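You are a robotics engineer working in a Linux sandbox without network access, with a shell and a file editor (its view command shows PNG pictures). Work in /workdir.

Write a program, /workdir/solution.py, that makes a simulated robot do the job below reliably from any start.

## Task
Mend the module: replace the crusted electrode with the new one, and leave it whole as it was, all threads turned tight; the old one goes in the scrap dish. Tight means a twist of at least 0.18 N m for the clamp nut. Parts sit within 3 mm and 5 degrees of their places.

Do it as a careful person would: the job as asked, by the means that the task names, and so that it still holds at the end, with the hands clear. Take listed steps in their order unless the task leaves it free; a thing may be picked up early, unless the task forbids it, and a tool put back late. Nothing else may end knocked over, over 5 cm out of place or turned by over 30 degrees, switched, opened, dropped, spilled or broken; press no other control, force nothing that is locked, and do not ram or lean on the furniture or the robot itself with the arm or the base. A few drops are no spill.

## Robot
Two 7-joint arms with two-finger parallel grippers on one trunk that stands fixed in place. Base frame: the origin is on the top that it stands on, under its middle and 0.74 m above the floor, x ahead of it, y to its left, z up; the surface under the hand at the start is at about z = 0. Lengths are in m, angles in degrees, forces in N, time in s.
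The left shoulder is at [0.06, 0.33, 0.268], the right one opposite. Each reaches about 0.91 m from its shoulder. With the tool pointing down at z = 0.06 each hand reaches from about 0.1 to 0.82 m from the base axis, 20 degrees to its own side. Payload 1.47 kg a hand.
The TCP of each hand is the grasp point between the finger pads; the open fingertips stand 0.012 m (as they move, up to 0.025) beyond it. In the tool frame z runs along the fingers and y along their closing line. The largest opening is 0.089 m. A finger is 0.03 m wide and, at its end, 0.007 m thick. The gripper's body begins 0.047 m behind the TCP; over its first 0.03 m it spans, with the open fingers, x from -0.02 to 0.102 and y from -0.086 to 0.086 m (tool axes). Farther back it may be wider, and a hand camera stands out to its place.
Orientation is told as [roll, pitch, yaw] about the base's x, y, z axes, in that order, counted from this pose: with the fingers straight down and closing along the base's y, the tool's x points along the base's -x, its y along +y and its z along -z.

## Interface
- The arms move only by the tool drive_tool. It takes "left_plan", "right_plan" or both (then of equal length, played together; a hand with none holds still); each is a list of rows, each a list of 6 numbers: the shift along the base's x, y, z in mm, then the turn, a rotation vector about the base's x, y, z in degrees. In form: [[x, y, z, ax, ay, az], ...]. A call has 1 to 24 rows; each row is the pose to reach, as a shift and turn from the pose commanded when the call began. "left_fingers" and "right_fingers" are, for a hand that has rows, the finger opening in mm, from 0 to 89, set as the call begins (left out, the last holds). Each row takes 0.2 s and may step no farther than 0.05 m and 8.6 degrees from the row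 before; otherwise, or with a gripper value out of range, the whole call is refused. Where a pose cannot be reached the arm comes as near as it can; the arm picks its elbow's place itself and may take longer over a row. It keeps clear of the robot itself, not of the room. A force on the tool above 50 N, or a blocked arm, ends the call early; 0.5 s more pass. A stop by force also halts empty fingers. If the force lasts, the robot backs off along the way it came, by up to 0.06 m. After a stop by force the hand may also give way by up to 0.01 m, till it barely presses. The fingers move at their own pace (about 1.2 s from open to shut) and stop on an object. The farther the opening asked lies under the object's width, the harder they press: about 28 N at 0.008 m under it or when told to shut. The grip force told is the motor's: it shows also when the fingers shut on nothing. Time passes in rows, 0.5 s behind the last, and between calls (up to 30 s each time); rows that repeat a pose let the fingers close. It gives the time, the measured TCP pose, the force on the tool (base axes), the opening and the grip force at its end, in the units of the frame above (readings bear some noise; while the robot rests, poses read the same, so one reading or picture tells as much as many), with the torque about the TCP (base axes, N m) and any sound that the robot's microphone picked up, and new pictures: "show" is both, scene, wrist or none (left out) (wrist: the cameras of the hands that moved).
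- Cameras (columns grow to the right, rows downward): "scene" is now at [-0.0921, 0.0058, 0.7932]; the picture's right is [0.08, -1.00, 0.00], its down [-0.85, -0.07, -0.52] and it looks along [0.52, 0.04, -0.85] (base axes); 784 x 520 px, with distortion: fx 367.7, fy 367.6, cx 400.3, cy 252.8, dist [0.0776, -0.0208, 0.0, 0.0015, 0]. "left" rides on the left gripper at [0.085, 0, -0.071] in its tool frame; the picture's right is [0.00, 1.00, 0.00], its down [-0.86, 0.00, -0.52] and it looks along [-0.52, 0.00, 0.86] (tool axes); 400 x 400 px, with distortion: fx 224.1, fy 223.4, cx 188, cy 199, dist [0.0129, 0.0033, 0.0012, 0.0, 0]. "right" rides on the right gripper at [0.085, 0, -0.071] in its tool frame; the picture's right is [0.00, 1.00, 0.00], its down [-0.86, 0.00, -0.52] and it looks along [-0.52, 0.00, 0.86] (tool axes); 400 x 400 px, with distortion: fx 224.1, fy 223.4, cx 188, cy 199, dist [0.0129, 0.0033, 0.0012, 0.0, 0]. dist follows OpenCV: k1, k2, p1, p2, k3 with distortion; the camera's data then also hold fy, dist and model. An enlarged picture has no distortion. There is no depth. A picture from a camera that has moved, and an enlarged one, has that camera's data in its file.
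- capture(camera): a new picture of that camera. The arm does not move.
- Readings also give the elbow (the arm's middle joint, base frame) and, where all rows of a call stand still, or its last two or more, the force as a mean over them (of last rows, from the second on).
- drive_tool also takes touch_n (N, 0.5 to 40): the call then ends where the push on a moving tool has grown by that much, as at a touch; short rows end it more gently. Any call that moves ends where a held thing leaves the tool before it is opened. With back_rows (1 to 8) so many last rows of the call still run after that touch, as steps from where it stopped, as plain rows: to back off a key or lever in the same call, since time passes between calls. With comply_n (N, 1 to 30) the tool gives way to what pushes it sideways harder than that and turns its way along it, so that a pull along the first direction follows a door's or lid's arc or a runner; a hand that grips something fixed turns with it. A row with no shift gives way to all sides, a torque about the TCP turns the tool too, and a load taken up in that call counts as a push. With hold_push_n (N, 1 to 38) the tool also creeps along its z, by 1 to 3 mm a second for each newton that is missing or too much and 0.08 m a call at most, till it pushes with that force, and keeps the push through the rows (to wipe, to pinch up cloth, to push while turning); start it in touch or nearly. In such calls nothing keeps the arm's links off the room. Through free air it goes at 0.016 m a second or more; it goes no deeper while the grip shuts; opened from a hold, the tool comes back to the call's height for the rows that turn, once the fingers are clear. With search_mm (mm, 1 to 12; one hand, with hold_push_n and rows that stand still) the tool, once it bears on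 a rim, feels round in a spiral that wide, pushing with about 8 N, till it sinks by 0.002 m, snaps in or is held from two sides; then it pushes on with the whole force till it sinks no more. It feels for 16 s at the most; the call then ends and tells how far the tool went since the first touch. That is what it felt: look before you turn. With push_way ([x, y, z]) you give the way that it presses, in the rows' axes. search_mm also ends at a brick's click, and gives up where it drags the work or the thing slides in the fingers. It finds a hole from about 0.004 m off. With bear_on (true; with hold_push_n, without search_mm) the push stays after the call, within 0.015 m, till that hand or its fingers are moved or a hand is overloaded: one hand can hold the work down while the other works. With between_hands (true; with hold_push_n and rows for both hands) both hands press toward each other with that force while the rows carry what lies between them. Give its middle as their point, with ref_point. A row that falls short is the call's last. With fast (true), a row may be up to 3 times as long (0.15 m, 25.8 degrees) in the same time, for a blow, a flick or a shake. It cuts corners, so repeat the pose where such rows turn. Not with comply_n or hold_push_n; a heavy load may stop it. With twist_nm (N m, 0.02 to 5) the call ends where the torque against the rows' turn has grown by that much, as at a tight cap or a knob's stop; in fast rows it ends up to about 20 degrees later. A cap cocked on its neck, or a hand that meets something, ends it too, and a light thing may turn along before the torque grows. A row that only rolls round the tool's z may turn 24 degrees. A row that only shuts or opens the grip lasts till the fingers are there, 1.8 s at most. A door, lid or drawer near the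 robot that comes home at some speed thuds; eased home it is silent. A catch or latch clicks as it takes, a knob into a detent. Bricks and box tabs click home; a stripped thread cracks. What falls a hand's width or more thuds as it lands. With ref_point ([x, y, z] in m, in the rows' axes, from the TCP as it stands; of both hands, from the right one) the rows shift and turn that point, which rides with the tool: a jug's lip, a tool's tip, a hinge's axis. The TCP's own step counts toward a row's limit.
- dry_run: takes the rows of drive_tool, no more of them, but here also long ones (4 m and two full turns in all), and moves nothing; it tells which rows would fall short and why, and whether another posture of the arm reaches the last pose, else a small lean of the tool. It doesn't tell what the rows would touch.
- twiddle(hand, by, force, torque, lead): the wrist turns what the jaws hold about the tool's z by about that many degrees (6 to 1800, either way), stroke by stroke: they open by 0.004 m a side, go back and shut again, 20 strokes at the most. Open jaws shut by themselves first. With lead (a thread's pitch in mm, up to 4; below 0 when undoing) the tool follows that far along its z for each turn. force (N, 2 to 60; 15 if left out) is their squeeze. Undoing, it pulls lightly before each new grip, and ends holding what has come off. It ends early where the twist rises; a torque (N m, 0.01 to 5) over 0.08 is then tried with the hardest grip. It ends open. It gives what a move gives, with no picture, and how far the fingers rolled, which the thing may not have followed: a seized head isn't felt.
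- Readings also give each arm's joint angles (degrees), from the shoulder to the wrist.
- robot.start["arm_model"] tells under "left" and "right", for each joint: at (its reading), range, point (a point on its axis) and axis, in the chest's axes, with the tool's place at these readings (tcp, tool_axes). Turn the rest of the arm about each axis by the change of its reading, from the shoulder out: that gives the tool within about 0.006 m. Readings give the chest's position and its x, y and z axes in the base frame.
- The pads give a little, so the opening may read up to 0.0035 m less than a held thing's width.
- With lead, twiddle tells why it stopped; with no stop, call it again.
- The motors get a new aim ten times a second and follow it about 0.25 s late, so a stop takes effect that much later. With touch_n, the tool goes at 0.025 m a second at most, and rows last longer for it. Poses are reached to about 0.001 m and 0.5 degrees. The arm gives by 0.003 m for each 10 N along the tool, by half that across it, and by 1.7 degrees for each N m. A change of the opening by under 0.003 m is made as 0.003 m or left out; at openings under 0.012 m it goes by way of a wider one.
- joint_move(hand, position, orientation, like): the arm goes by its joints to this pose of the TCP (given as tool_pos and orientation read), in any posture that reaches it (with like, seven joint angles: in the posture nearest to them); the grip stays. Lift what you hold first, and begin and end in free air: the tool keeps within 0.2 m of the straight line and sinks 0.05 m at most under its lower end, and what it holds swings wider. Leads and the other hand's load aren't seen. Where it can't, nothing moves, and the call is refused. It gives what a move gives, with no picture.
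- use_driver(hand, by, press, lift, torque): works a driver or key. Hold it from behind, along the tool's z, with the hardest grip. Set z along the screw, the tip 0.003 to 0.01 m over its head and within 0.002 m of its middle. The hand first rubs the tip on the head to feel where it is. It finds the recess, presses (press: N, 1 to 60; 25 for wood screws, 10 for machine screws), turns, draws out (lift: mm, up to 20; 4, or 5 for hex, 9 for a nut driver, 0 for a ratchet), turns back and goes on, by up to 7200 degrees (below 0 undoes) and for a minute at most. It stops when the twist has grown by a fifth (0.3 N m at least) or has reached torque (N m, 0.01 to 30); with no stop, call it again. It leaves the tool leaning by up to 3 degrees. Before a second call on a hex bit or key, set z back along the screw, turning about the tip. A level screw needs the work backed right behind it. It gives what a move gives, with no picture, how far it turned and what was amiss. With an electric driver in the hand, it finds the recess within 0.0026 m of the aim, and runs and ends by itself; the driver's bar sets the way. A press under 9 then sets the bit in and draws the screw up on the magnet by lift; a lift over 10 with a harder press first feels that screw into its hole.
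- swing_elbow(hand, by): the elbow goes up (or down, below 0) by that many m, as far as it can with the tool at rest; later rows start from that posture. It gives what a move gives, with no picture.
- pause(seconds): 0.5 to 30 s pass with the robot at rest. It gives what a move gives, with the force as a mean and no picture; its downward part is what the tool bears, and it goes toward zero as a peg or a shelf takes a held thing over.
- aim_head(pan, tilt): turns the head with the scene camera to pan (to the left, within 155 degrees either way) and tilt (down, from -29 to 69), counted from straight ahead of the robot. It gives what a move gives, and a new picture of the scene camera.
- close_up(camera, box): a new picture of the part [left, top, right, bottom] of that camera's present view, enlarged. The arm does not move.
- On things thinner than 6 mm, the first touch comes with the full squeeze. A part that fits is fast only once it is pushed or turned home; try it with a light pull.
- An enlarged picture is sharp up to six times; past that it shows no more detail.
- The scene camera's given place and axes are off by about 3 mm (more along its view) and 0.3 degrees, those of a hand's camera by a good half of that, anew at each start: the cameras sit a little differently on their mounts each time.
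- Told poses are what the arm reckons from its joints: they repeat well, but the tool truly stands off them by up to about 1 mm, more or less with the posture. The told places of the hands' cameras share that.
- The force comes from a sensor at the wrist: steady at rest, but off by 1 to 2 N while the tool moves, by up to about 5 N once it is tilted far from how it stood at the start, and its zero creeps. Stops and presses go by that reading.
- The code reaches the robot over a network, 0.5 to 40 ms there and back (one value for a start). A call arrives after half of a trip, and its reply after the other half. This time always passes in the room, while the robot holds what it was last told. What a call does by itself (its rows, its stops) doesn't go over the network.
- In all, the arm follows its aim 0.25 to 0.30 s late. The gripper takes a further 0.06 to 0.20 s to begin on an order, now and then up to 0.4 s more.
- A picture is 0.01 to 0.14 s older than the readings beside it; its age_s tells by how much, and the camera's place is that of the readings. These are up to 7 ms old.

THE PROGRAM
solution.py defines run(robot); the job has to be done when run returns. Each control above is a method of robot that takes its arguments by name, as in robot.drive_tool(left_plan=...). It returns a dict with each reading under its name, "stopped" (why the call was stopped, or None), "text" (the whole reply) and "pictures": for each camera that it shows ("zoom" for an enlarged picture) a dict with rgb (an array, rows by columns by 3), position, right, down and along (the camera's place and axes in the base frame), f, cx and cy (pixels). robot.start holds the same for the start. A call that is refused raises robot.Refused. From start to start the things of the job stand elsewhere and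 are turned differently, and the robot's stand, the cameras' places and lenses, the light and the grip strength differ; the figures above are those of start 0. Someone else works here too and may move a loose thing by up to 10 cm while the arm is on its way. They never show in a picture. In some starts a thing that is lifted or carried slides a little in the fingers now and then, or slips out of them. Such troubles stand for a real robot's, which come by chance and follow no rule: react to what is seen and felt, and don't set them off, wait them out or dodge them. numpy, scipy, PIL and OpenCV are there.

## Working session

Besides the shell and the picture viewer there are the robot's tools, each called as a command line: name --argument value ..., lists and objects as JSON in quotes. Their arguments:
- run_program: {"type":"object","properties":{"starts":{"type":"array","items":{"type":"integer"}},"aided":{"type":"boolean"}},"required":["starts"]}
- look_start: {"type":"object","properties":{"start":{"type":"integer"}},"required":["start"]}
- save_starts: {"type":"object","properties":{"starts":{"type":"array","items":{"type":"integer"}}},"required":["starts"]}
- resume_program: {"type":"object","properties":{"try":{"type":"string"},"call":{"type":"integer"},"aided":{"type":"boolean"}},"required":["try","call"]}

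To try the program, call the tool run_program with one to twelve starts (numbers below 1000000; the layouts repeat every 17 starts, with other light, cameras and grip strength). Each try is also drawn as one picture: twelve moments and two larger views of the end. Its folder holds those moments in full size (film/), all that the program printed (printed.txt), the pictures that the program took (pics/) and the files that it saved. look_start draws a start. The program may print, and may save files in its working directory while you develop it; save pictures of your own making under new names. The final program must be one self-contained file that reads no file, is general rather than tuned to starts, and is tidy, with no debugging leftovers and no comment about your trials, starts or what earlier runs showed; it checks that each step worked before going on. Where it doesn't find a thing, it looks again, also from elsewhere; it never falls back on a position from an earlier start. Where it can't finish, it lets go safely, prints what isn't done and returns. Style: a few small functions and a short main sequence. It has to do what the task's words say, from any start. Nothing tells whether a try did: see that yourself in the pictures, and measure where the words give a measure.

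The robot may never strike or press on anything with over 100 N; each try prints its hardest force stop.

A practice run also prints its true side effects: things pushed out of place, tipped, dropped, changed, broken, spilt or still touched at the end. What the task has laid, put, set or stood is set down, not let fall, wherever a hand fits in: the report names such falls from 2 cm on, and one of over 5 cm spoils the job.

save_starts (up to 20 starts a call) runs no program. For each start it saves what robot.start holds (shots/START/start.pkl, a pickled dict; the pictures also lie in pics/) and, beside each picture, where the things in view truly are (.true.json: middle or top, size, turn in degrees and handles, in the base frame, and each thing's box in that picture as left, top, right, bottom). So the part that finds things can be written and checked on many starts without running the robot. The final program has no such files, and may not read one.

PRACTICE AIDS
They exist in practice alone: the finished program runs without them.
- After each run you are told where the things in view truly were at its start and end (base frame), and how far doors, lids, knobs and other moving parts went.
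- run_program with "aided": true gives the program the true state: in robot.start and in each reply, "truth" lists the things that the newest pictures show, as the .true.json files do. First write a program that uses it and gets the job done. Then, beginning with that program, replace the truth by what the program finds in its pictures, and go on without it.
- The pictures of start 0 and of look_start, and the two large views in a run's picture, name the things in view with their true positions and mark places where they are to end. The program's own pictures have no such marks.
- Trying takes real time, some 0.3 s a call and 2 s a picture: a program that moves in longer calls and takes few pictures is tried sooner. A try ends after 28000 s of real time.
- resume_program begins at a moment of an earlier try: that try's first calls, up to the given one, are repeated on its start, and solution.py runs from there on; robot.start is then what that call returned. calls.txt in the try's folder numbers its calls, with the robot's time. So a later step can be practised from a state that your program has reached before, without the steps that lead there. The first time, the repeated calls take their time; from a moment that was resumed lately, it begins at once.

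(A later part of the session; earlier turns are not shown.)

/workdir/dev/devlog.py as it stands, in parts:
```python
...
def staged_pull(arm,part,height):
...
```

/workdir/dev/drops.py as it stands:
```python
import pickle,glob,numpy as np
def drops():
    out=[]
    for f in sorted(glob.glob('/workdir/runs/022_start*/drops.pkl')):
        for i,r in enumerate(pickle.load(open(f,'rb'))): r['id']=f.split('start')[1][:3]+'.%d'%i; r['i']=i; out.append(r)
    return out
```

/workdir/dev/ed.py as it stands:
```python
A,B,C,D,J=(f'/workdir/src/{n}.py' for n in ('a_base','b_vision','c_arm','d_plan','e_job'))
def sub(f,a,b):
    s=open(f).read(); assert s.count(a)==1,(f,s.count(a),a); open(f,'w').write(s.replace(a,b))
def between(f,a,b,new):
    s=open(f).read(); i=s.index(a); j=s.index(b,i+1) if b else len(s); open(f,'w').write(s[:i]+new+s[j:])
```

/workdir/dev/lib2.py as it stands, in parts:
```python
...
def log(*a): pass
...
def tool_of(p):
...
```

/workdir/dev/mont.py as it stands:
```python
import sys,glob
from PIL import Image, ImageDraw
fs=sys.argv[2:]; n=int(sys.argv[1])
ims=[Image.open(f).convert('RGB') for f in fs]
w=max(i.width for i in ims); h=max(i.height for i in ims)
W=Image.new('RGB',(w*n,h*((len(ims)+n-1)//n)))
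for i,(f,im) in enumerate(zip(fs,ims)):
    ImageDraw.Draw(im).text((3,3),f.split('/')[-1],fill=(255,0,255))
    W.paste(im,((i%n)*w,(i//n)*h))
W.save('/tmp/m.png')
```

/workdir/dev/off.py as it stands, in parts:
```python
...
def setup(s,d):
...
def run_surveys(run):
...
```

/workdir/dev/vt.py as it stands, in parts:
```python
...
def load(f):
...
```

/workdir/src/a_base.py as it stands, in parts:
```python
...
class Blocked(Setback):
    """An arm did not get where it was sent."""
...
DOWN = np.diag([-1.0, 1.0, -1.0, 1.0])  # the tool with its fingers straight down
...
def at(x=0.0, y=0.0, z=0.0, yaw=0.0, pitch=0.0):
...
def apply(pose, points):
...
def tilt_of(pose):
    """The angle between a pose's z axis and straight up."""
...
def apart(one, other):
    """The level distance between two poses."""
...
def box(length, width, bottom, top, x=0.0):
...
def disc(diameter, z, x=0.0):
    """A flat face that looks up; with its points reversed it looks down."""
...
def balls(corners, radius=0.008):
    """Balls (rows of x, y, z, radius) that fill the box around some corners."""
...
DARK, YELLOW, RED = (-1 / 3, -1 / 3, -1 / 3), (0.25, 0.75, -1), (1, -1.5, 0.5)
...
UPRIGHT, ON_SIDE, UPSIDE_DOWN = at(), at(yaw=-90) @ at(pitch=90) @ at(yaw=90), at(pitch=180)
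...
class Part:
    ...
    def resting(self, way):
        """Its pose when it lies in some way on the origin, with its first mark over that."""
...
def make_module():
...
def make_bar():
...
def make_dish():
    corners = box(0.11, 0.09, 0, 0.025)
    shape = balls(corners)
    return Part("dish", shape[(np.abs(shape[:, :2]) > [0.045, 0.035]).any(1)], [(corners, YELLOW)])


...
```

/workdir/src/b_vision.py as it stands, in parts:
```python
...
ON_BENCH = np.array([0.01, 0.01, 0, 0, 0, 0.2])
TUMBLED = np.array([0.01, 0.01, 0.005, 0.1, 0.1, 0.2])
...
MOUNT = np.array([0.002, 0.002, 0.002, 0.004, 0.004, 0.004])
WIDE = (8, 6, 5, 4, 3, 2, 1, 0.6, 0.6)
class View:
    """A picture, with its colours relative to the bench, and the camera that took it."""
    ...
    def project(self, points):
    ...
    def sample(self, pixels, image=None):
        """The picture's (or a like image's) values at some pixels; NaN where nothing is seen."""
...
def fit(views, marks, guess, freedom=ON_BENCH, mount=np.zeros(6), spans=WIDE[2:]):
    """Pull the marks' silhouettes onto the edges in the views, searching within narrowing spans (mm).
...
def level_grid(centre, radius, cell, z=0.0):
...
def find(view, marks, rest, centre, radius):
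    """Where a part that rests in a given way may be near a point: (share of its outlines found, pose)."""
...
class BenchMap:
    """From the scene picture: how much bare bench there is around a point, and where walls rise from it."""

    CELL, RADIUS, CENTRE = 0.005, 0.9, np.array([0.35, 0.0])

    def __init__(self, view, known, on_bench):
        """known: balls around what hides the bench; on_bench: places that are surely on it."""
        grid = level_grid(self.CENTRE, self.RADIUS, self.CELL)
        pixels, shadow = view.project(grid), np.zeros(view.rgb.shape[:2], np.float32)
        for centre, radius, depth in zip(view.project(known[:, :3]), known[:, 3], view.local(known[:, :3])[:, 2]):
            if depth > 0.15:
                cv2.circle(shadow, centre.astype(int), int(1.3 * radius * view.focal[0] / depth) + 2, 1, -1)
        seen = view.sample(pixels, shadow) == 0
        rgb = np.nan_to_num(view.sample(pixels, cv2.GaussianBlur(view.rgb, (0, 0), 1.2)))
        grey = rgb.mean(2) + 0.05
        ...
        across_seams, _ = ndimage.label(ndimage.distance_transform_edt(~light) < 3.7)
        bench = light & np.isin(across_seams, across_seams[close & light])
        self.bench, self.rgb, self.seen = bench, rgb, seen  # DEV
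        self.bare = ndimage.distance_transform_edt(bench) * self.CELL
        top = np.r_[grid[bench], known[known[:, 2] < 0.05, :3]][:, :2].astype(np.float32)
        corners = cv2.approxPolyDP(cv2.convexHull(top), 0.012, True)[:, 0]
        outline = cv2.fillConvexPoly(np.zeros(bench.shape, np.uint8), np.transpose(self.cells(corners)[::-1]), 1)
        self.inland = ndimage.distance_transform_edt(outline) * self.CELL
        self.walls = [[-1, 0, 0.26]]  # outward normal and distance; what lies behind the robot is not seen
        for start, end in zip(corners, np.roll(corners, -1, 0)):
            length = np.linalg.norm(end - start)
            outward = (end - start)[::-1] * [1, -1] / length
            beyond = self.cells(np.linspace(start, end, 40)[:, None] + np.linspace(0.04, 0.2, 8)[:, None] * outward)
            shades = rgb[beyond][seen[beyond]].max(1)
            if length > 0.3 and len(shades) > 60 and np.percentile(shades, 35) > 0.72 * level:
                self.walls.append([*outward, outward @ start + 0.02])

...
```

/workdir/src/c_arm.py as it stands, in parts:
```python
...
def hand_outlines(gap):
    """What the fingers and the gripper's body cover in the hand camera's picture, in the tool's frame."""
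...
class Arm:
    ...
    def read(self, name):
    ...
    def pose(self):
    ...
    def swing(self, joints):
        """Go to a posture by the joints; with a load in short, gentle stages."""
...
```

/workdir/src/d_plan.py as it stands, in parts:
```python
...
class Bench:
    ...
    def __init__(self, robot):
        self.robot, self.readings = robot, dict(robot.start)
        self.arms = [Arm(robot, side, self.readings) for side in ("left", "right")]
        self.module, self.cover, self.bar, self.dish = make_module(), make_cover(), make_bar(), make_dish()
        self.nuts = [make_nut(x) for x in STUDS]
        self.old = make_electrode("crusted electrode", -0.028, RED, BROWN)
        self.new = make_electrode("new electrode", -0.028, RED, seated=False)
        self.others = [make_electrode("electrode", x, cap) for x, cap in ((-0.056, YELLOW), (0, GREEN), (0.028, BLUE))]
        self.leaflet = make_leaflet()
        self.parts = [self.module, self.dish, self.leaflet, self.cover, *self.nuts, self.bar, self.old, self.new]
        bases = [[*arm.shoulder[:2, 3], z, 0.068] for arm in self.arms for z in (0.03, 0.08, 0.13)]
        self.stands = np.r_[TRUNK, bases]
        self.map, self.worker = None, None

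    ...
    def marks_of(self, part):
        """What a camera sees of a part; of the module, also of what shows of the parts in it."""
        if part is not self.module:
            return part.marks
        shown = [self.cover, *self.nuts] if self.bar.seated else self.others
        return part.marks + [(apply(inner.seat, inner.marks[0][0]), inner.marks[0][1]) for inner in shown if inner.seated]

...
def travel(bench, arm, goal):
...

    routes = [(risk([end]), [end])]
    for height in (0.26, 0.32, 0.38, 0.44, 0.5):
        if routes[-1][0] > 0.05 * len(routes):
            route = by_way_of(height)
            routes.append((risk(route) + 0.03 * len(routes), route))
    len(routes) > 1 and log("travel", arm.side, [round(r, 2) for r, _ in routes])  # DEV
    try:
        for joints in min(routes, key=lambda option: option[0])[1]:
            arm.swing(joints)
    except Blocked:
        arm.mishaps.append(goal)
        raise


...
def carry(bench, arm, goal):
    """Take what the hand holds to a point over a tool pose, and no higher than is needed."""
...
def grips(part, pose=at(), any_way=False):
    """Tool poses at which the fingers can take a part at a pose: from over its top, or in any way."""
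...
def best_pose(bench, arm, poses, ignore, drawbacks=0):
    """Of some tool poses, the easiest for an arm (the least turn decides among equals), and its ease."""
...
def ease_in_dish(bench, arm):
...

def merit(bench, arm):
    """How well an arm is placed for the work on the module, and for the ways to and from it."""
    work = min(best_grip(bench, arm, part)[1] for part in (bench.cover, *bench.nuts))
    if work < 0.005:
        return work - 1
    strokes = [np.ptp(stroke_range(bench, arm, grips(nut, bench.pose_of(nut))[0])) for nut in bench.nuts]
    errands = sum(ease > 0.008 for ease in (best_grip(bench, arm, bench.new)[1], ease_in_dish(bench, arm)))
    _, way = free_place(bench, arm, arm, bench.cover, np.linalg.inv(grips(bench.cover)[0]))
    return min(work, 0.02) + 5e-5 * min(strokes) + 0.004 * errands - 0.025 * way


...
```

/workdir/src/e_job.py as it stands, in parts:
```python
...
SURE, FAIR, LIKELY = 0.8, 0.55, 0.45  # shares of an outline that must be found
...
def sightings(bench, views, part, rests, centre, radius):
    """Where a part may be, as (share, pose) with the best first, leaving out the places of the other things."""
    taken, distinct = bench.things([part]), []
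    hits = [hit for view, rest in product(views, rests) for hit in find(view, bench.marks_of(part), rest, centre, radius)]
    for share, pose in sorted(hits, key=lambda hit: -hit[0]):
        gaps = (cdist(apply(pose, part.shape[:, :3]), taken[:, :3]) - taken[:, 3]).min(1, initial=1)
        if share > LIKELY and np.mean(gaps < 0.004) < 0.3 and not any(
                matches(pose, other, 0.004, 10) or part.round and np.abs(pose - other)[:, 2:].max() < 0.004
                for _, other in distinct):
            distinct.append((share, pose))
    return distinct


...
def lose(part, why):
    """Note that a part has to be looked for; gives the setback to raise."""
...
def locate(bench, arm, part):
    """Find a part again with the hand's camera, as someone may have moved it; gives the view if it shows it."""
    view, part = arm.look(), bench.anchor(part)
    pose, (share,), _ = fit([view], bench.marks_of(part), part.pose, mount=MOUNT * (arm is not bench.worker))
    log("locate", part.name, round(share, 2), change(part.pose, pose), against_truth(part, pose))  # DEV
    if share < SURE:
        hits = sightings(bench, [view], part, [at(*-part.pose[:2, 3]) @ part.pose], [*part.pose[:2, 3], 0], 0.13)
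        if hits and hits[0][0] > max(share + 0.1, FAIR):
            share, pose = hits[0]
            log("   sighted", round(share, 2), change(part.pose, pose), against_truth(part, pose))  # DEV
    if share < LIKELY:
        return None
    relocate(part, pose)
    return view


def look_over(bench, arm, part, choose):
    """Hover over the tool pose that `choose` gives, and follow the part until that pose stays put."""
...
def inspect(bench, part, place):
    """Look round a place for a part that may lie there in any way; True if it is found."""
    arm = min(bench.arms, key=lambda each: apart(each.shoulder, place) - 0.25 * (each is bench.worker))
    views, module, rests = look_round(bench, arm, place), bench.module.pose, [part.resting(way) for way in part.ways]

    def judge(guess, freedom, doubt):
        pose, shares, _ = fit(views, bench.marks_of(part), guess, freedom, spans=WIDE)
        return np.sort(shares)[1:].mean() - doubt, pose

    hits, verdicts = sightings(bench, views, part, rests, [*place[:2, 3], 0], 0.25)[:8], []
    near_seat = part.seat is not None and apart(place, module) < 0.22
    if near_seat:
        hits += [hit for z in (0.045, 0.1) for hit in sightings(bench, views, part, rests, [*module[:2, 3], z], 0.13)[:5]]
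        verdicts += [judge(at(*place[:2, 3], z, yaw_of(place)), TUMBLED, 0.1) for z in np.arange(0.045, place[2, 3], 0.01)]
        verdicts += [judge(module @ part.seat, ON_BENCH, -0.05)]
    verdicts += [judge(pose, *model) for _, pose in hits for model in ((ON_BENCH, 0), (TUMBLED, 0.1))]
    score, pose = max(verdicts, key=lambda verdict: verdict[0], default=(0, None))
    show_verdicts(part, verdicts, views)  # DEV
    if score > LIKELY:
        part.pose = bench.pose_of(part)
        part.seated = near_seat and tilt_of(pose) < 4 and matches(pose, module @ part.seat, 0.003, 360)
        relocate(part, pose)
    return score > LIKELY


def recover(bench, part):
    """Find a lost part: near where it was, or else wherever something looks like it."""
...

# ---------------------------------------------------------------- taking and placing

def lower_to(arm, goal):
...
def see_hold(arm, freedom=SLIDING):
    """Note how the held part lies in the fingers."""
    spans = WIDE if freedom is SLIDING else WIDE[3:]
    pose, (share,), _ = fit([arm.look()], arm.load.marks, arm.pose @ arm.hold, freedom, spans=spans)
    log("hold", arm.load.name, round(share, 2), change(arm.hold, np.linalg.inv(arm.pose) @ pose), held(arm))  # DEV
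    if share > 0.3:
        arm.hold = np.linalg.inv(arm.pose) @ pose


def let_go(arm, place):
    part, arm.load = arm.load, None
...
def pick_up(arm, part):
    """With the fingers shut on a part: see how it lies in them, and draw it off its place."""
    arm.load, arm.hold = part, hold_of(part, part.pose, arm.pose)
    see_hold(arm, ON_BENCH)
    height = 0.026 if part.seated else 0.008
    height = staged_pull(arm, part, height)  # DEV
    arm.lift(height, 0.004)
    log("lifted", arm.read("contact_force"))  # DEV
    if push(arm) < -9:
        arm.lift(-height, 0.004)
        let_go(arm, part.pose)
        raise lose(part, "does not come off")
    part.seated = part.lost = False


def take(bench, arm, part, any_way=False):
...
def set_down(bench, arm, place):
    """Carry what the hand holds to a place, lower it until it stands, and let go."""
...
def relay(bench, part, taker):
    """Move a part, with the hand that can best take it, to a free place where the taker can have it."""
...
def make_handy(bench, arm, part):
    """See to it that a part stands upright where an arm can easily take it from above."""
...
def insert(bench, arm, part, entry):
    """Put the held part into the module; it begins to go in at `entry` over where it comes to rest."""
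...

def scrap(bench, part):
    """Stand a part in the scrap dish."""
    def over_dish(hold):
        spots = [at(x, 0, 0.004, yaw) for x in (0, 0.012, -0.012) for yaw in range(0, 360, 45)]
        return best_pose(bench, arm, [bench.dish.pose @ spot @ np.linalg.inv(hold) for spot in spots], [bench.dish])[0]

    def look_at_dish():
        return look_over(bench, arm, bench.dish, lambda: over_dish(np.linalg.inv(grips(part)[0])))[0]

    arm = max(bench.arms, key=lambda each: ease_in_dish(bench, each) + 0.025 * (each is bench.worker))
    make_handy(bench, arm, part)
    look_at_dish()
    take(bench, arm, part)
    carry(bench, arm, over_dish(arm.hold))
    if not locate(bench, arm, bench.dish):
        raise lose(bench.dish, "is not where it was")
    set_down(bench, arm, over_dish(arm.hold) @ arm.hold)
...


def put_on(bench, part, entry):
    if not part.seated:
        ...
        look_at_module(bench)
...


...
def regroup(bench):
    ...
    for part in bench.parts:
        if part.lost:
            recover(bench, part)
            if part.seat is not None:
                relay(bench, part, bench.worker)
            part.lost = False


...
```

```bash
cd /workdir; nproc; free -g | head -2; cat > /tmp/p.py <<'EOF'
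import sys; sys.path.insert(0,'/workdir/dev')
from drops import *
D=drops(); print(len(D)); r=D[0]; print({k:(type(v),) for k,v in r.items()}); print(r['seated'],len(r['poses']))
for r in D:
    t=r['t']; print(r['id'],r['name'],t and (np.round(t['centre'],3),t['tilt']),r['release'][:3,3].round(3),len(r['views']))
EOF
python3 /tmp/p.py
```

```text
2
               total        used        free      shared  buff/cache   available
Mem:               3           0           3           0           0           3
66
{'name': (<class 'str'>,), 'release': (<class 'numpy.ndarray'>,), 'views': (<class 'list'>,), 'module': (<class 'numpy.ndarray'>,), 'seated': (<class 'list'>,), 'poses': (<class 'list'>,), 'corr': (<class 'numpy.ndarray'>,), 'truth': (<class 'list'>,), 'scene': (<class 'dict'>,), 't': (<class 'dict'>,), 'id': (<class 'str'>,), 'i': (<class 'int'>,)}
[False, False, True, False, True, True, True, False, False] 9
340.0 cover (array([0.454, 0.068, 0.041]), 76) [0.456 0.093 0.176] 3
340.1 nut (array([ 0.658,  1.046, -0.732]), 180) [0.472 0.12  0.174] 3
340.2 nut (array([ 0.401, -0.144,  0.008]), 0) [ 0.395 -0.142  0.174] 3
340.3 bar (array([0.565, 0.189, 0.006]), 0) [0.517 0.071 0.174] 3
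340.4 crusted electrode (array([0.499, 0.002, 0.068]), 0) [ 0.485 -0.011  0.174] 3
340.5 new electrode (array([0.717, 0.015, 0.011]), 90) [0.657 0.069 0.175] 3
341.0 cover (array([0.394, 0.074, 0.028]), 90) [0.474 0.089 0.175] 3
341.1 nut (array([ 0.52 , -0.121,  0.014]), 90) [ 0.57  -0.072  0.173] 3
341.2 nut (array([ 0.51 , -0.579,  0.014]), 90) [ 0.635 -0.247  0.174] 3
341.3 bar (array([ 0.681, -0.374,  0.01 ]), 90) [ 0.674 -0.373  0.175] 3
341.4 crusted electrode (array([0.534, 0.043, 0.013]), 90) [0.508 0.03  0.175] 3
341.5 new electrode (array([0.555, 0.011, 0.011]), 90) [ 0.527 -0.043  0.176] 3
342.0 cover (array([0.457, 0.508, 0.028]), 90) [0.443 0.566 0.177] 3
342.1 nut (array([0.473, 0.281, 0.008]), 0) [0.425 0.387 0.174] 3
342.2 nut None [0.26  0.43  0.173] 3
342.3 bar None [0.473 0.371 0.175] 3
342.4 crusted electrode None [0.377 0.367 0.174] 3
343.0 cover (array([ 0.438, -0.063,  0.055]), 0) [ 0.425 -0.06   0.175] 3
343.1 nut (array([0.368, 0.073, 0.014]), 90) [0.457 0.126 0.174] 3
343.2 nut (array([ 4.942,  1.823, -0.726]), 90) [0.601 0.002 0.173] 3
343.3 bar (array([0.624, 0.261, 0.006]), 0) [0.533 0.093 0.175] 3
343.4 crusted electrode (array([0.547, 0.158, 0.013]), 90) [0.516 0.083 0.176] 3
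344.0 cover (array([0.365, 0.319, 0.055]), 0) [0.378 0.326 0.175] 3
344.1 nut (array([ 0.394, -0.064,  0.014]), 90) [0.28  0.091 0.173] 3
344.2 nut (array([ 0.457, -0.538,  0.008]), 0) [ 0.189 -0.003  0.173] 3
344.3 bar (array([ 0.29 , -0.082,  0.006]), 0) [ 0.288 -0.073  0.175] 3
344.4 crusted electrode (array([0.38 , 0.022, 0.011]), 90) [0.244 0.06  0.175] 3
345.0 cover (array([0.497, 0.5  , 0.028]), 90) [0.468 0.532 0.175] 3
345.1 nut None [0.51  0.351 0.173] 3
345.2 nut None [0.387 0.296 0.173] 3
345.3 bar None [0.586 0.314 0.175] 3
345.4 crusted electrode None [0.376 0.525 0.176] 3
345.5 new electrode None [0.298 0.563 0.175] 3
346.0 cover (array([0.327, 0.475, 0.028]), 90) [0.371 0.384 0.175] 3
346.1 nut None [0.309 0.077 0.174] 3
346.2 nut None [0.425 0.284 0.174] 3
346.3 bar None [0.263 0.126 0.176] 3
346.4 crusted electrode None [0.44  0.385 0.175] 3
346.5 new electrode None [0.551 0.368 0.176] 3
347.0 cover (array([0.463, 0.231, 0.055]), 0) [0.458 0.213 0.175] 3
347.1 nut (array([0.419, 0.052, 0.053]), 0) [0.374 0.098 0.173] 3
347.2 nut (array([ 0.46 , -0.074,  0.008]), 0) [ 0.582 -0.025  0.174] 3
347.3 bar (array([ 0.576, -0.014,  0.006]), 0) [ 0.574 -0.012  0.175] 3
347.4 crusted electrode (array([0.665, 0.152, 0.013]), 90) [0.569 0.174 0.176] 3
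347.5 new electrode (array([0.832, 0.137, 0.011]), 90) [0.692 0.201 0.176] 3
349.0 cover (array([0.565, 0.362, 0.028]), 90) [0.431 0.355 0.175] 3
349.1 nut (array([0.266, 0.142, 0.119]), 0) [0.266 0.142 0.173] 3
349.2 nut (array([ 0.148, -0.024,  0.008]), 180) [0.293 0.042 0.173] 3
349.3 bar (array([0.4  , 0.368, 0.01 ]), 90) [0.336 0.341 0.175] 3
349.4 crusted electrode (array([ 0.342, -0.042,  0.011]), 90) [0.29  0.173 0.175] 3
352.0 cover (array([ 0.283, -0.017,  0.028]), 90) [0.319 0.004 0.176] 3
352.1 nut (array([0.307, 0.014, 0.07 ]), 90) [ 0.293 -0.007  0.173] 3
352.2 nut (array([ 0.173, -0.181,  0.125]), 0) [ 0.174 -0.18   0.172] 3
352.3 bar (array([ 0.273, -0.046,  0.062]), 0) [ 0.274 -0.047  0.175] 3
352.4 crusted electrode (array([ 0.289, -0.333,  0.028]), 123) [ 0.333 -0.043  0.175] 3
353.0 cover (array([0.533, 0.17 , 0.04 ]), 76) [0.553 0.209 0.176] 3
353.1 nut (array([ 0.24 , -0.08 ,  0.008]), 0) [0.361 0.032 0.173] 3
353.2 nut (array([ 0.501, -0.05 ,  0.008]), 180) [0.546 0.033 0.173] 3
353.3 bar (array([0.68 , 0.212, 0.006]), 180) [0.636 0.177 0.175] 3
353.4 crusted electrode (array([ 0.445, -0.053,  0.011]), 90) [0.52  0.043 0.176] 3
355.0 cover (array([0.867, 0.304, 0.028]), 90) [0.582 0.277 0.176] 3
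355.1 nut (array([0.097, 0.262, 0.014]), 90) [0.396 0.273 0.173] 3
355.2 nut (array([0.499, 0.097, 0.008]), 180) [0.327 0.091 0.173] 3
355.3 bar (array([0.314, 0.106, 0.006]), 0) [0.319 0.114 0.175] 3
355.4 crusted electrode (array([0.489, 0.11 , 0.019]), 64) [0.593 0.234 0.175] 3
355.5 new electrode (array([0.483, 0.746, 0.013]), 90) [0.49  0.424 0.175] 3
```

```bash
cd /workdir; cat > /tmp/e.py <<'EOF'
import sys; sys.path.insert(0,'/workdir/dev')
from ed import *
# walls that cut the robot are no walls
sub(B,'''        """known: balls around what hides the bench; on_bench: places that are surely on it."""''','''        """known: balls around the robot and the things; on_bench: places that are surely on the bench."""''')
sub(B,'''            if length > 0.3 and len(shades) > 60 and np.percentile(shades, 35) > 0.72 * level:
                self.walls''','''            if (length > 0.3 and len(shades) > 60 and np.percentile(shades, 35) > 0.72 * level
                    and ((known[:, :2] - start) @ outward + known[:, 3]).max() < 0.05):
                self.walls''')
# travel refuses hopeless ways
sub(D,'''    try:
        for joints in min(routes, key=lambda option: option[0])[1]:
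            arm.swing(joints)''','''    least, route = min(routes, key=lambda option: option[0])
    try:
        if least > 25 and goal is not arm.home:
            raise Blocked(f"the {arm.side} arm finds no clear way")
        for joints in route:
            arm.swing(joints)''')
# bar as a mark
sub(D,'''        shown = [self.cover, *self.nuts] if self.bar.seated else self.others
        return part.marks + [(apply(inner.seat, inner.marks[0][0]), inner.marks[0][1]) for inner in shown if inner.seated]''','''        shown = [inner for inner in (self.cover, *self.nuts) if inner.seated]
        if len(shown) < 2:
            shown += [self.bar] if self.bar.seated else self.others
        return part.marks + [(apply(inner.seat, inner.marks[0][0]), inner.marks[0][1]) for inner in shown]''')
EOF
python3 /tmp/e.py; cat > dev/f2.py <<'EOF'
"""offline test of inspect on the drop data"""
from off import *
from drops import drops
def show_verdicts(part,verdicts,views): global VD; VD=sorted(verdicts,key=lambda v:-v[0])
def against_truth(*a): return ''
def change(*a): return ''
S={s:d for s,d in run_surveys('022')}
def c(part,p): k=apply(p,part.corners); return (k.min(0)+k.max(0))/2
for r in drops():
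    t=r['t']
    if not t or t['centre'][2]<0 or not any(a in r['name'] or a==r['id'] or a=='all' for a in sys.argv[1:]): continue
    s=int(r['id'][:3]); b=setup(s,S[s]); b.worker=b.arms[0]; t0=time.time()
    P=[b.module,b.cover,b.bar,b.dish,*b.nuts,b.old,b.new]
    for k in range(1,8): P[k].seated=r['seated'][k]; P[k].pose=r['poses'][k] if r['poses'][k] is not None else P[k].pose
    b.module.pose=r['module']; part=P[{0:1,1:4,2:5,3:2,4:6,5:7}[r['i']]]; part.seated=False; part.pose=r['release']@DOWN@at(z=-.03)
    for k in (1,):
        if P[k] is not part: P[k].pose=None; P[k].seated=False
    V=[View(p,r['corr'],T,hand_outlines(g)) for p,T,g in r['views']]
    look_round=lambda *a: V
    ok=inspect(b,part,part.pose); good=[np.linalg.norm(c(part,p)-t['centre'])<.006 for _,p in VD]
    line=f"{r['id']} {r['name'][:7]:7s} tilt {t['tilt']:3d} z {t['centre'][2]:.3f} d {np.linalg.norm(t['centre'][:2]-r['release'][:2,3]):.2f} {'OK ' if ok and good[0] else 'WRONG' if ok else 'none'}"
    if VD: line+=f" tilt {tilt_of(VD[0][1]):.0f} right {max([v[0] for v,g in zip(VD,good) if g]+[0]):.2f} wrong {max([v[0] for v,g in zip(VD,good) if not g]+[0]):.2f}"
    print(line,'%.0fs'%(time.time()-t0),flush=True)
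EOF
cd dev; python3 w1.py 023 | head -20; python3 f2.py crusted
```

```text
0 408 [[-0.16, -0.99, 0.68], [0.42, -0.91, 1.07], [1.0, -0.0, 1.27]]
1 409 [[0.0, 1.0, 0.91], [0.0, -1.0, 0.85]]
3 411 [[-0.15, -0.99, 0.66], [0.4, -0.92, 1.03], [1.0, 0.01, 1.12]]
4 310 [[0.98, 0.18, 1.13], [0.0, 1.0, 0.89], [-0.3, -0.95, 0.67]]
8 314 [[0.71, 0.7, 1.03], [0.7, -0.72, 0.89]]
9 417 [[-0.0, 1.0, 0.68], [-0.27, -0.96, 0.68], [0.98, -0.21, 1.12]]
10 418 [[0.0, 1.0, 0.53], [0.0, -1.0, 0.92], [0.95, -0.31, 1.16], [1.0, -0.0, 1.27]]
12 420 [[0.0, 1.0, 0.43], [-0.04, -1.0, 0.89], [0.96, -0.27, 1.14]]
13 421 [[1.0, -0.0, 1.27]]
14 422 [[-0.04, -1.0, 0.78], [0.22, -0.98, 0.97], [1.0, -0.0, 1.27]]
15 304 [[0.71, 0.7, 1.03], [0.73, -0.68, 0.93]]
16 305 [[0.04, 1.0, 0.77], [1.0, -0.0, 1.27]]Traceback (most recent call last):
  File "<string>", line 547, in call
AttributeError: type object 'Fake' has no attribute 'joint_move'

During handling of the above exception, another exception occurred:

Traceback (most recent call last):
  File "/workdir/dev/f2.py", line 20, in <module>
    ok=inspect(b,part,part.pose); good=[np.linalg.norm(c(part,p)-t['centre'])<.006 for _,p in VD]
  File "<string>", line 1002, in inspect
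  File "<string>", line 994, in look_round
  File "<string>", line 724, in travel
  File "<string>", line 608, in swing
  File "<string>", line 548, in call
AttributeError: type object 'Fake' has no attribute 'Refused'
```

```bash
cd /workdir/dev; python3 - <<'EOF'
s=open('f2.py').read()
s=s.replace("from drops import drops","from drops import drops\nimport off").replace("look_round=lambda *a: V","off.look_round=lambda *a: V; off.show_verdicts=show_verdicts")
open('f2.py','w').write(s)
EOF
python3 f2.py crusted; sed -i 's/-0.028, RED, BROWN)/-0.028, RED, DARK)/' ../src/d_plan.py; echo; python3 f2.py crusted
```

```text
340.4 crusted tilt   0 z 0.068 d 0.02 OK  tilt 0 right 0.93 wrong 0.54 15s
341.4 crusted tilt  90 z 0.013 d 0.03 none tilt 90 right 0.00 wrong 0.23 12s
343.4 crusted tilt  90 z 0.013 d 0.08 OK  tilt 90 right 0.75 wrong 0.43 13s
344.4 crusted tilt  90 z 0.011 d 0.14 OK  tilt 90 right 0.84 wrong 0.49 14s
347.4 crusted tilt  90 z 0.013 d 0.10 OK  tilt 90 right 0.70 wrong 0.58 14s
349.4 crusted tilt  90 z 0.011 d 0.22 OK  tilt 90 right 0.57 wrong 0.37 13s
352.4 crusted tilt 123 z 0.028 d 0.29 none tilt 180 right 0.00 wrong 0.34 14s
353.4 crusted tilt  90 z 0.011 d 0.12 OK  tilt 90 right 0.75 wrong 0.53 15s
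355.4 crusted tilt  64 z 0.019 d 0.16 WRONG tilt 168 right 0.00 wrong 0.45 14s

340.4 crusted tilt   0 z 0.068 d 0.02 OK  tilt 0 right 0.87 wrong 0.40 16s
341.4 crusted tilt  90 z 0.013 d 0.03 none tilt 0 right 0.00 wrong 0.24 15s
343.4 crusted tilt  90 z 0.013 d 0.08 OK  tilt 90 right 0.71 wrong 0.46 15s
344.4 crusted tilt  90 z 0.011 d 0.14 OK  tilt 90 right 0.70 wrong 0.51 15s
347.4 crusted tilt  90 z 0.013 d 0.10 OK  tilt 90 right 0.68 wrong 0.49 16s
349.4 crusted tilt  90 z 0.011 d 0.22 OK  tilt 90 right 0.54 wrong 0.37 16s
352.4 crusted tilt 123 z 0.028 d 0.29 WRONG tilt 179 right 0.00 wrong 0.60 16s
353.4 crusted tilt  90 z 0.011 d 0.12 OK  tilt 86 right 0.66 wrong 0.48 16s
355.4 crusted tilt  64 z 0.019 d 0.16 none tilt 175 right 0.00 wrong 0.41 15s
```

```bash
cd /workdir; sed -i 's/-0.028, RED, DARK)/-0.028, RED, BROWN)/' src/d_plan.py; P=runs/026_start314/pics; python3 dev/mont.py 4 $P/225_left.png $P/237_left.png $P/248_left.png $P/252_left.png $P/255_left.png $P/257_left.png $P/259_left.png $P/222_left.png
```

```text
(no output)
```

View /tmp/m.png

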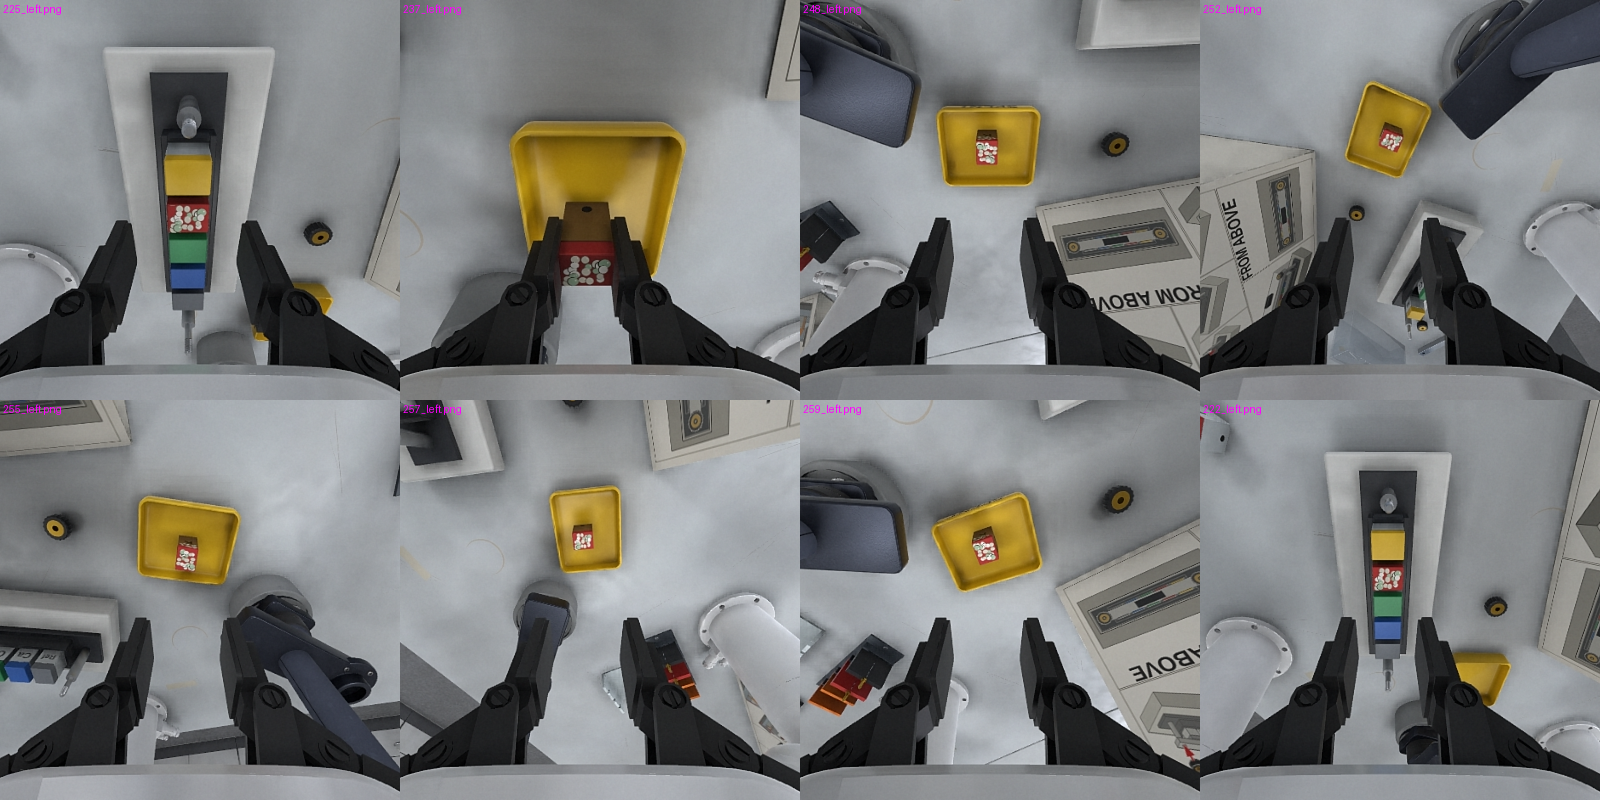

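```bash
cd /workdir; grep -n "RED, BROWN" src/d_plan.py; grep -n "least > 25" src/d_plan.py
```

```text
17:        self.old = make_electrode("crusted electrode", -0.028, RED, BROWN)
103:        if least > 25 and goal is not arm.home:
```

```bash
cd /workdir; cat > /tmp/e.py <<'EOF'
import sys; sys.path.insert(0,'/workdir/dev')
from ed import *
sub(B,'''        self.walls = [[-1, 0, 0.26]]''','''        self.foreign = ndimage.binary_dilation(seen & (np.ptp(rgb, axis=2) > 0.4 * grey), iterations=3) | (outline == 0)
        self.walls = [[-1, 0, 0.26]]''')
sub(B,'''"""From the scene picture: how much bare bench there is around a point, and where walls rise from it."""''',
 '''"""From the scene picture: how much bare bench there is around a point, what is foreign to it, and its walls."""''')
sub(J,'''        if share > LIKELY and np.mean(gaps < 0.004) < 0.3 and not any(''','''        foreign = bench.map and bench.map.read(bench.map.foreign, pose[:3, 3])
        if share > LIKELY and np.mean(gaps < 0.004) < 0.3 and not foreign and not any(''')
sub(J,"max(share + 0.1, FAIR)","max(share + 0.15, FAIR)")
sub(J,'''    verdicts += [judge(pose, *model) for _, pose in hits for model in ((ON_BENCH, 0), (TUMBLED, 0.1))]
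''','''    verdicts += [judge(pose, ON_BENCH, 0) for _, pose in hits]
    verdicts += [judge(pose, TUMBLED, 0.1) for _, pose in hits if part.seat is not None]
''')
sub(J,'''    if share > 0.3:
        arm.hold = np.linalg.inv(arm.pose) @ pose
''','''    hold = np.linalg.inv(arm.pose) @ pose
    if share > 0.3 and abs(apply(hold, arm.load.knob.mean(0))[1]) < 0.002:
        arm.hold = hold
''')
sub(J,"    height = staged_pull(arm, part, height)  # DEV\n","")
between(J,'def scrap(bench, part):','def put_on(','''def scrap(bench, part):
    """Stand a part in the scrap dish."""
    if is_scrapped(bench):
        return
    arm = dish_arm(bench)
    make_handy(bench, arm, part)
    take(bench, arm, part)
    carry(bench, arm, over_dish(bench, arm, arm.hold))
    if not locate(bench, arm, bench.dish):
        raise lose(bench.dish, "is not where it was")
    set_down(bench, arm, over_dish(bench, arm, arm.hold) @ arm.hold)
    if not is_scrapped(bench):
        raise lose(part, "is not in the dish")


''')
sub(J,'''        if part.lost:
            recover(bench, part)
            if part.seat is not None:
                relay(bench, part, bench.worker)
            part.lost = False
''','''        if part.lost and not (part is bench.old and is_scrapped(bench)):
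            recover(bench, part)
            if part.seat is not None:
                relay(bench, part, bench.worker)
        part.lost = False
''')
sub(J,'''# ---------------------------------------------------------------- taking and placing
''','''def is_scrapped(bench):
    """Look into the dish; True if the crusted electrode's red cap shows there."""
    arm, hold = dish_arm(bench), np.linalg.inv(grips(bench.old)[0])
    view, _ = look_over(bench, arm, bench.dish, lambda: over_dish(bench, arm, hold))
    rgb = view.sample(view.project(apply(bench.dish.pose, level_grid((0, 0), 0.04, 0.001, 0.025))))
    log("red in dish", np.mean(rgb @ RED > 0.6 * rgb.mean(2)))  # DEV
    if np.mean(rgb @ RED > 0.6 * rgb.mean(2)) < 0.008:
        return False
    bench.old.pose = bench.dish.pose
    return True


# ---------------------------------------------------------------- taking and placing
''')
sub(D,'''def merit(bench, arm):''','''def dish_arm(bench):
    return max(bench.arms, key=lambda arm: ease_in_dish(bench, arm) + 0.025 * (arm is bench.worker))


def over_dish(bench, arm, hold):
    """The best tool pose for standing what is held in the dish."""
    spots = [at(x, 0, 0.004, yaw) for x in (0, 0.012, -0.012) for yaw in range(0, 360, 45)]
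    return best_pose(bench, arm, [bench.dish.pose @ spot @ np.linalg.inv(hold) for spot in spots], [bench.dish])[0]


def merit(bench, arm):''')
EOF
python3 /tmp/e.py; cd dev; cat > /tmp/t.py <<'EOF'
import sys; sys.path.insert(0,'/workdir/dev')
from lib2 import *
# red share in the dish, and the module's marks with the bar on
P='/workdir/runs/026_start314/pics/'
dish=make_dish()
for n in (220,248,252,255,257,259):
    p=load(P+f'{n}_left.png'); v=View(p,tool=tool_of(p),hidden=hand_outlines(.04))
    q,s,_=fit([v],dish.marks,at(.144,-.028,yaw=-158),spans=WIDE)
    best=max(find(v,dish.marks,dish.resting(UPRIGHT),[.144,-.028,0],.05),key=lambda h:h[0])
    rgb=v.sample(v.project(apply(best[1],level_grid((0,0),.04,.001,.025))))
    print(n,round(best[0],2),[round(float(np.mean(rgb@RED>k*rgb.mean(2))),4) for k in (.3,.45,.6,.8,1)])
P='/workdir/runs/026_start305/pics/'
m=make_module(); bar=make_bar(); M=m.marks+[(apply(bar.seat,bar.marks[0][0]),None)]
for n in (350,352,355,357,359,361,363,365):
    p=load(P+f'{n}_right.png'); v=View(p,tool=tool_of(p),hidden=hand_outlines(.04))
    q,s,_=fit([v],M,at(.463,-.09,yaw=8),mount=MOUNT)
    H=sorted(find(v,M,at(yaw=8),[.463,-.09,0],.13),key=lambda h:-h[0])
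    print(n,s.round(2),q[:2,3],'wrong',max([h[0] for h in H if apart(h[1],q)>.005]+[0]))
EOF
python3 /tmp/t.py
```

```text
220 0.44 [0.0, 0.0, 0.0, 0.0, 0.0]
248 0.54 [0.0606, 0.0483, 0.0367, 0.0248, 0.012]
252 0.6 [0.0692, 0.05, 0.0386, 0.0253, 0.0148]
255 0.56 [0.0628, 0.0478, 0.0367, 0.027, 0.0159]
257 0.6 [0.0648, 0.0475, 0.0361, 0.0239, 0.0138]
259 0.56 [0.0672, 0.0544, 0.0414, 0.0267, 0.0145]
350 [0.75] [ 0.464 -0.089] wrong 0.3003003003003003
352 [0.75] [ 0.464 -0.089] wrong 0.29715844093899046
355 [0.67] [ 0.464 -0.09 ] wrong 0.43526437558509684
357 [0.73] [ 0.463 -0.09 ] wrong 0.4856822689374288
359 [0.73] [ 0.463 -0.09 ] wrong 0.4833743802617105
361 [0.63] [ 0.463 -0.089] wrong 0.5230707014945193
363 [0.89] [ 0.462 -0.088] wrong 0.4071480116082562
365 [0.62] [ 0.462 -0.09 ] wrong 0.45135603516742034
```

```bash
cd /workdir/dev; cat > /tmp/t.py <<'EOF'
import sys; sys.path.insert(0,'/workdir/dev')
from lib2 import *
P='/workdir/runs/026_start314/pics/'
V=[]
for n in (248,252,255,257,259,237):
    p=load(P+f'{n}_left.png'); V.append(View(p,tool=tool_of(p),hidden=hand_outlines(.04)))
dish=make_dish(); g=max(find(V[0],dish.marks,dish.resting(UPRIGHT),[.144,-.028,0],.05),key=lambda h:h[0])[1]
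def rr(L,W,r,z):
    a=np.radians([0,30,60,90]); q=np.c_[L/2-r+r*np.cos(a),W/2-r+r*np.sin(a)]
    return np.array([[x*i,y*j,z] for x,y in q for i in (1,-1) for j in (1,-1)])
def sc(x):
    L,W,h,r,d=x/1000; M=[(np.r_[rr(L,W,r,h),rr(L-2*d,W-2*d,max(r-d,0),0)],YELLOW)]
    return fit(V,M,g,mount=MOUNT)[1]
x=np.array([110,90,25,0,0.]); print(sc(x).round(2))
for step in (4,2,1,.5):
  for it in range(2):
    for i in range(5):
        c=[x+step*k*np.eye(5)[i] for k in (0,-1,1,2,-2)]; c=[y for y in c if y.min()>=0]; x=max(c,key=lambda y:sc(y).mean())
  print(x,sc(x).round(2))
EOF
python3 /tmp/t.py
```

```text
[0.67 0.83 0.79 0.79 0.58 0.43]
[110.  90.  21.   8.   0.] [1.   0.98 1.   1.   1.   0.75]
[110.  90.  21.   8.   0.] [1.   0.98 1.   1.   1.   0.75]
[110.  90.  21.   8.   0.] [1.   0.98 1.   1.   1.   0.75]
[109.5  89.5  21.    8.    0.5] [1.   1.   1.   1.   1.   0.77]
```

```bash
cd /workdir/dev; cat > /tmp/e.py <<'EOF'
import sys; sys.path.insert(0,'/workdir/dev')
from ed import *
sub(A,'''    corners = box(0.11, 0.09, 0, 0.025)
    shape = balls(corners)
    return Part("dish", shape[(np.abs(shape[:, :2]) > [0.045, 0.035]).any(1)], [(corners, YELLOW)])''','''    shape, rounded = balls(box(0.11, 0.09, 0, 0.025)), box(0.094, 0.074, 0, 0.0215)[:, None] + disc(0.016, 0)[::2]
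    return Part("dish", shape[(np.abs(shape[:, :2]) > [0.045, 0.035]).any(1)], [(rounded.reshape(-1, 3), YELLOW)])''')
EOF
python3 /tmp/e.py; grep -E "confirm cover|hold cover|locate cover" ../runs/026_start3*/log.txt | cut -c1-200; P=../runs/026_start305/pics; python3 mont.py 4 $P/012_right.png $P/014_right.png $P/021_right.png $P/025_right.png $P/030_right.png $P/569_right.png $P/571_right.png $P/574_right.png $P/582_right.png $P/586_right.png $P/601_right.png
```

```text
../runs/026_start305/log.txt:  46.9 hold cover 0.58 (0.6 -0.0 0.0 | 0.0 -0.0 -0.2) knob [-0.3  0.  17.2]
../runs/026_start305/log.txt: 896.7 locate cover 0.92 (0.7 -0.2 -0.0 | 0.0 -0.0 0.1) truth err 0.8 -0.2 yaw 0.1 z 0.055/0.055 tilt 0/0
../runs/026_start305/log.txt: 900.8 locate cover 0.93 (0.2 0.1 -0.0 | -0.0 -0.0 0.0) truth err 1.1 -0.1 yaw 0.1 z 0.055/0.055 tilt 0/0
../runs/026_start305/log.txt: 907.5 hold cover 0.61 (-0.2 0.2 -0.0 | 0.0 -0.0 -0.1) knob [-0.  0. 17.]
../runs/026_start305/log.txt: 919.3 hold cover 0.54 (-0.2 -0.3 0.3 | 0.0 -0.0 -0.2) knob [-0.2  0.2 17. ]
../runs/026_start305/log.txt: 942.7 confirm cover 0.54 (-0.1 -0.2 0.0 | -0.0 -0.0 0.3)
../runs/026_start310/log.txt:  50.3 hold cover 0.37 (0.7 0.3 -0.0 | 0.0 0.0 0.1) knob [-0.5 -0.  16.8]
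../runs/026_start310/log.txt: 927.7 locate cover 0.89 (-0.0 -0.7 -0.0 | 0.0 -0.0 -0.1) truth err -0.1 -0.6 yaw -0.1 z 0.055/0.055 tilt 0/0
../runs/026_start310/log.txt: 931.1 locate cover 0.86 (0.3 0.2 -0.0 | -0.0 0.0 -0.0) truth err 0.2 -0.4 yaw -0.1 z 0.055/0.055 tilt 0/0
../runs/026_start310/log.txt: 937.9 hold cover 0.51 (-0.3 -0.1 0.0 | 0.0 0.0 0.0) knob [ 0.  -0.  16.6]
../runs/026_start310/log.txt: 958.3 hold cover 0.58 (-0.1 0.1 6.0 | -0.0 0.0 -0.0) knob [-0.3 -0.1 16.6]
../runs/026_start310/log.txt: 983.0 confirm cover 0.56 (0.1 0.7 0.0 | 0.0 0.0 0.3)
../runs/026_start314/log.txt:  47.6 hold cover 0.53 (0.9 -0.0 -0.0 | 0.0 -0.0 0.0) knob [-0.1  0.  17.1]
```

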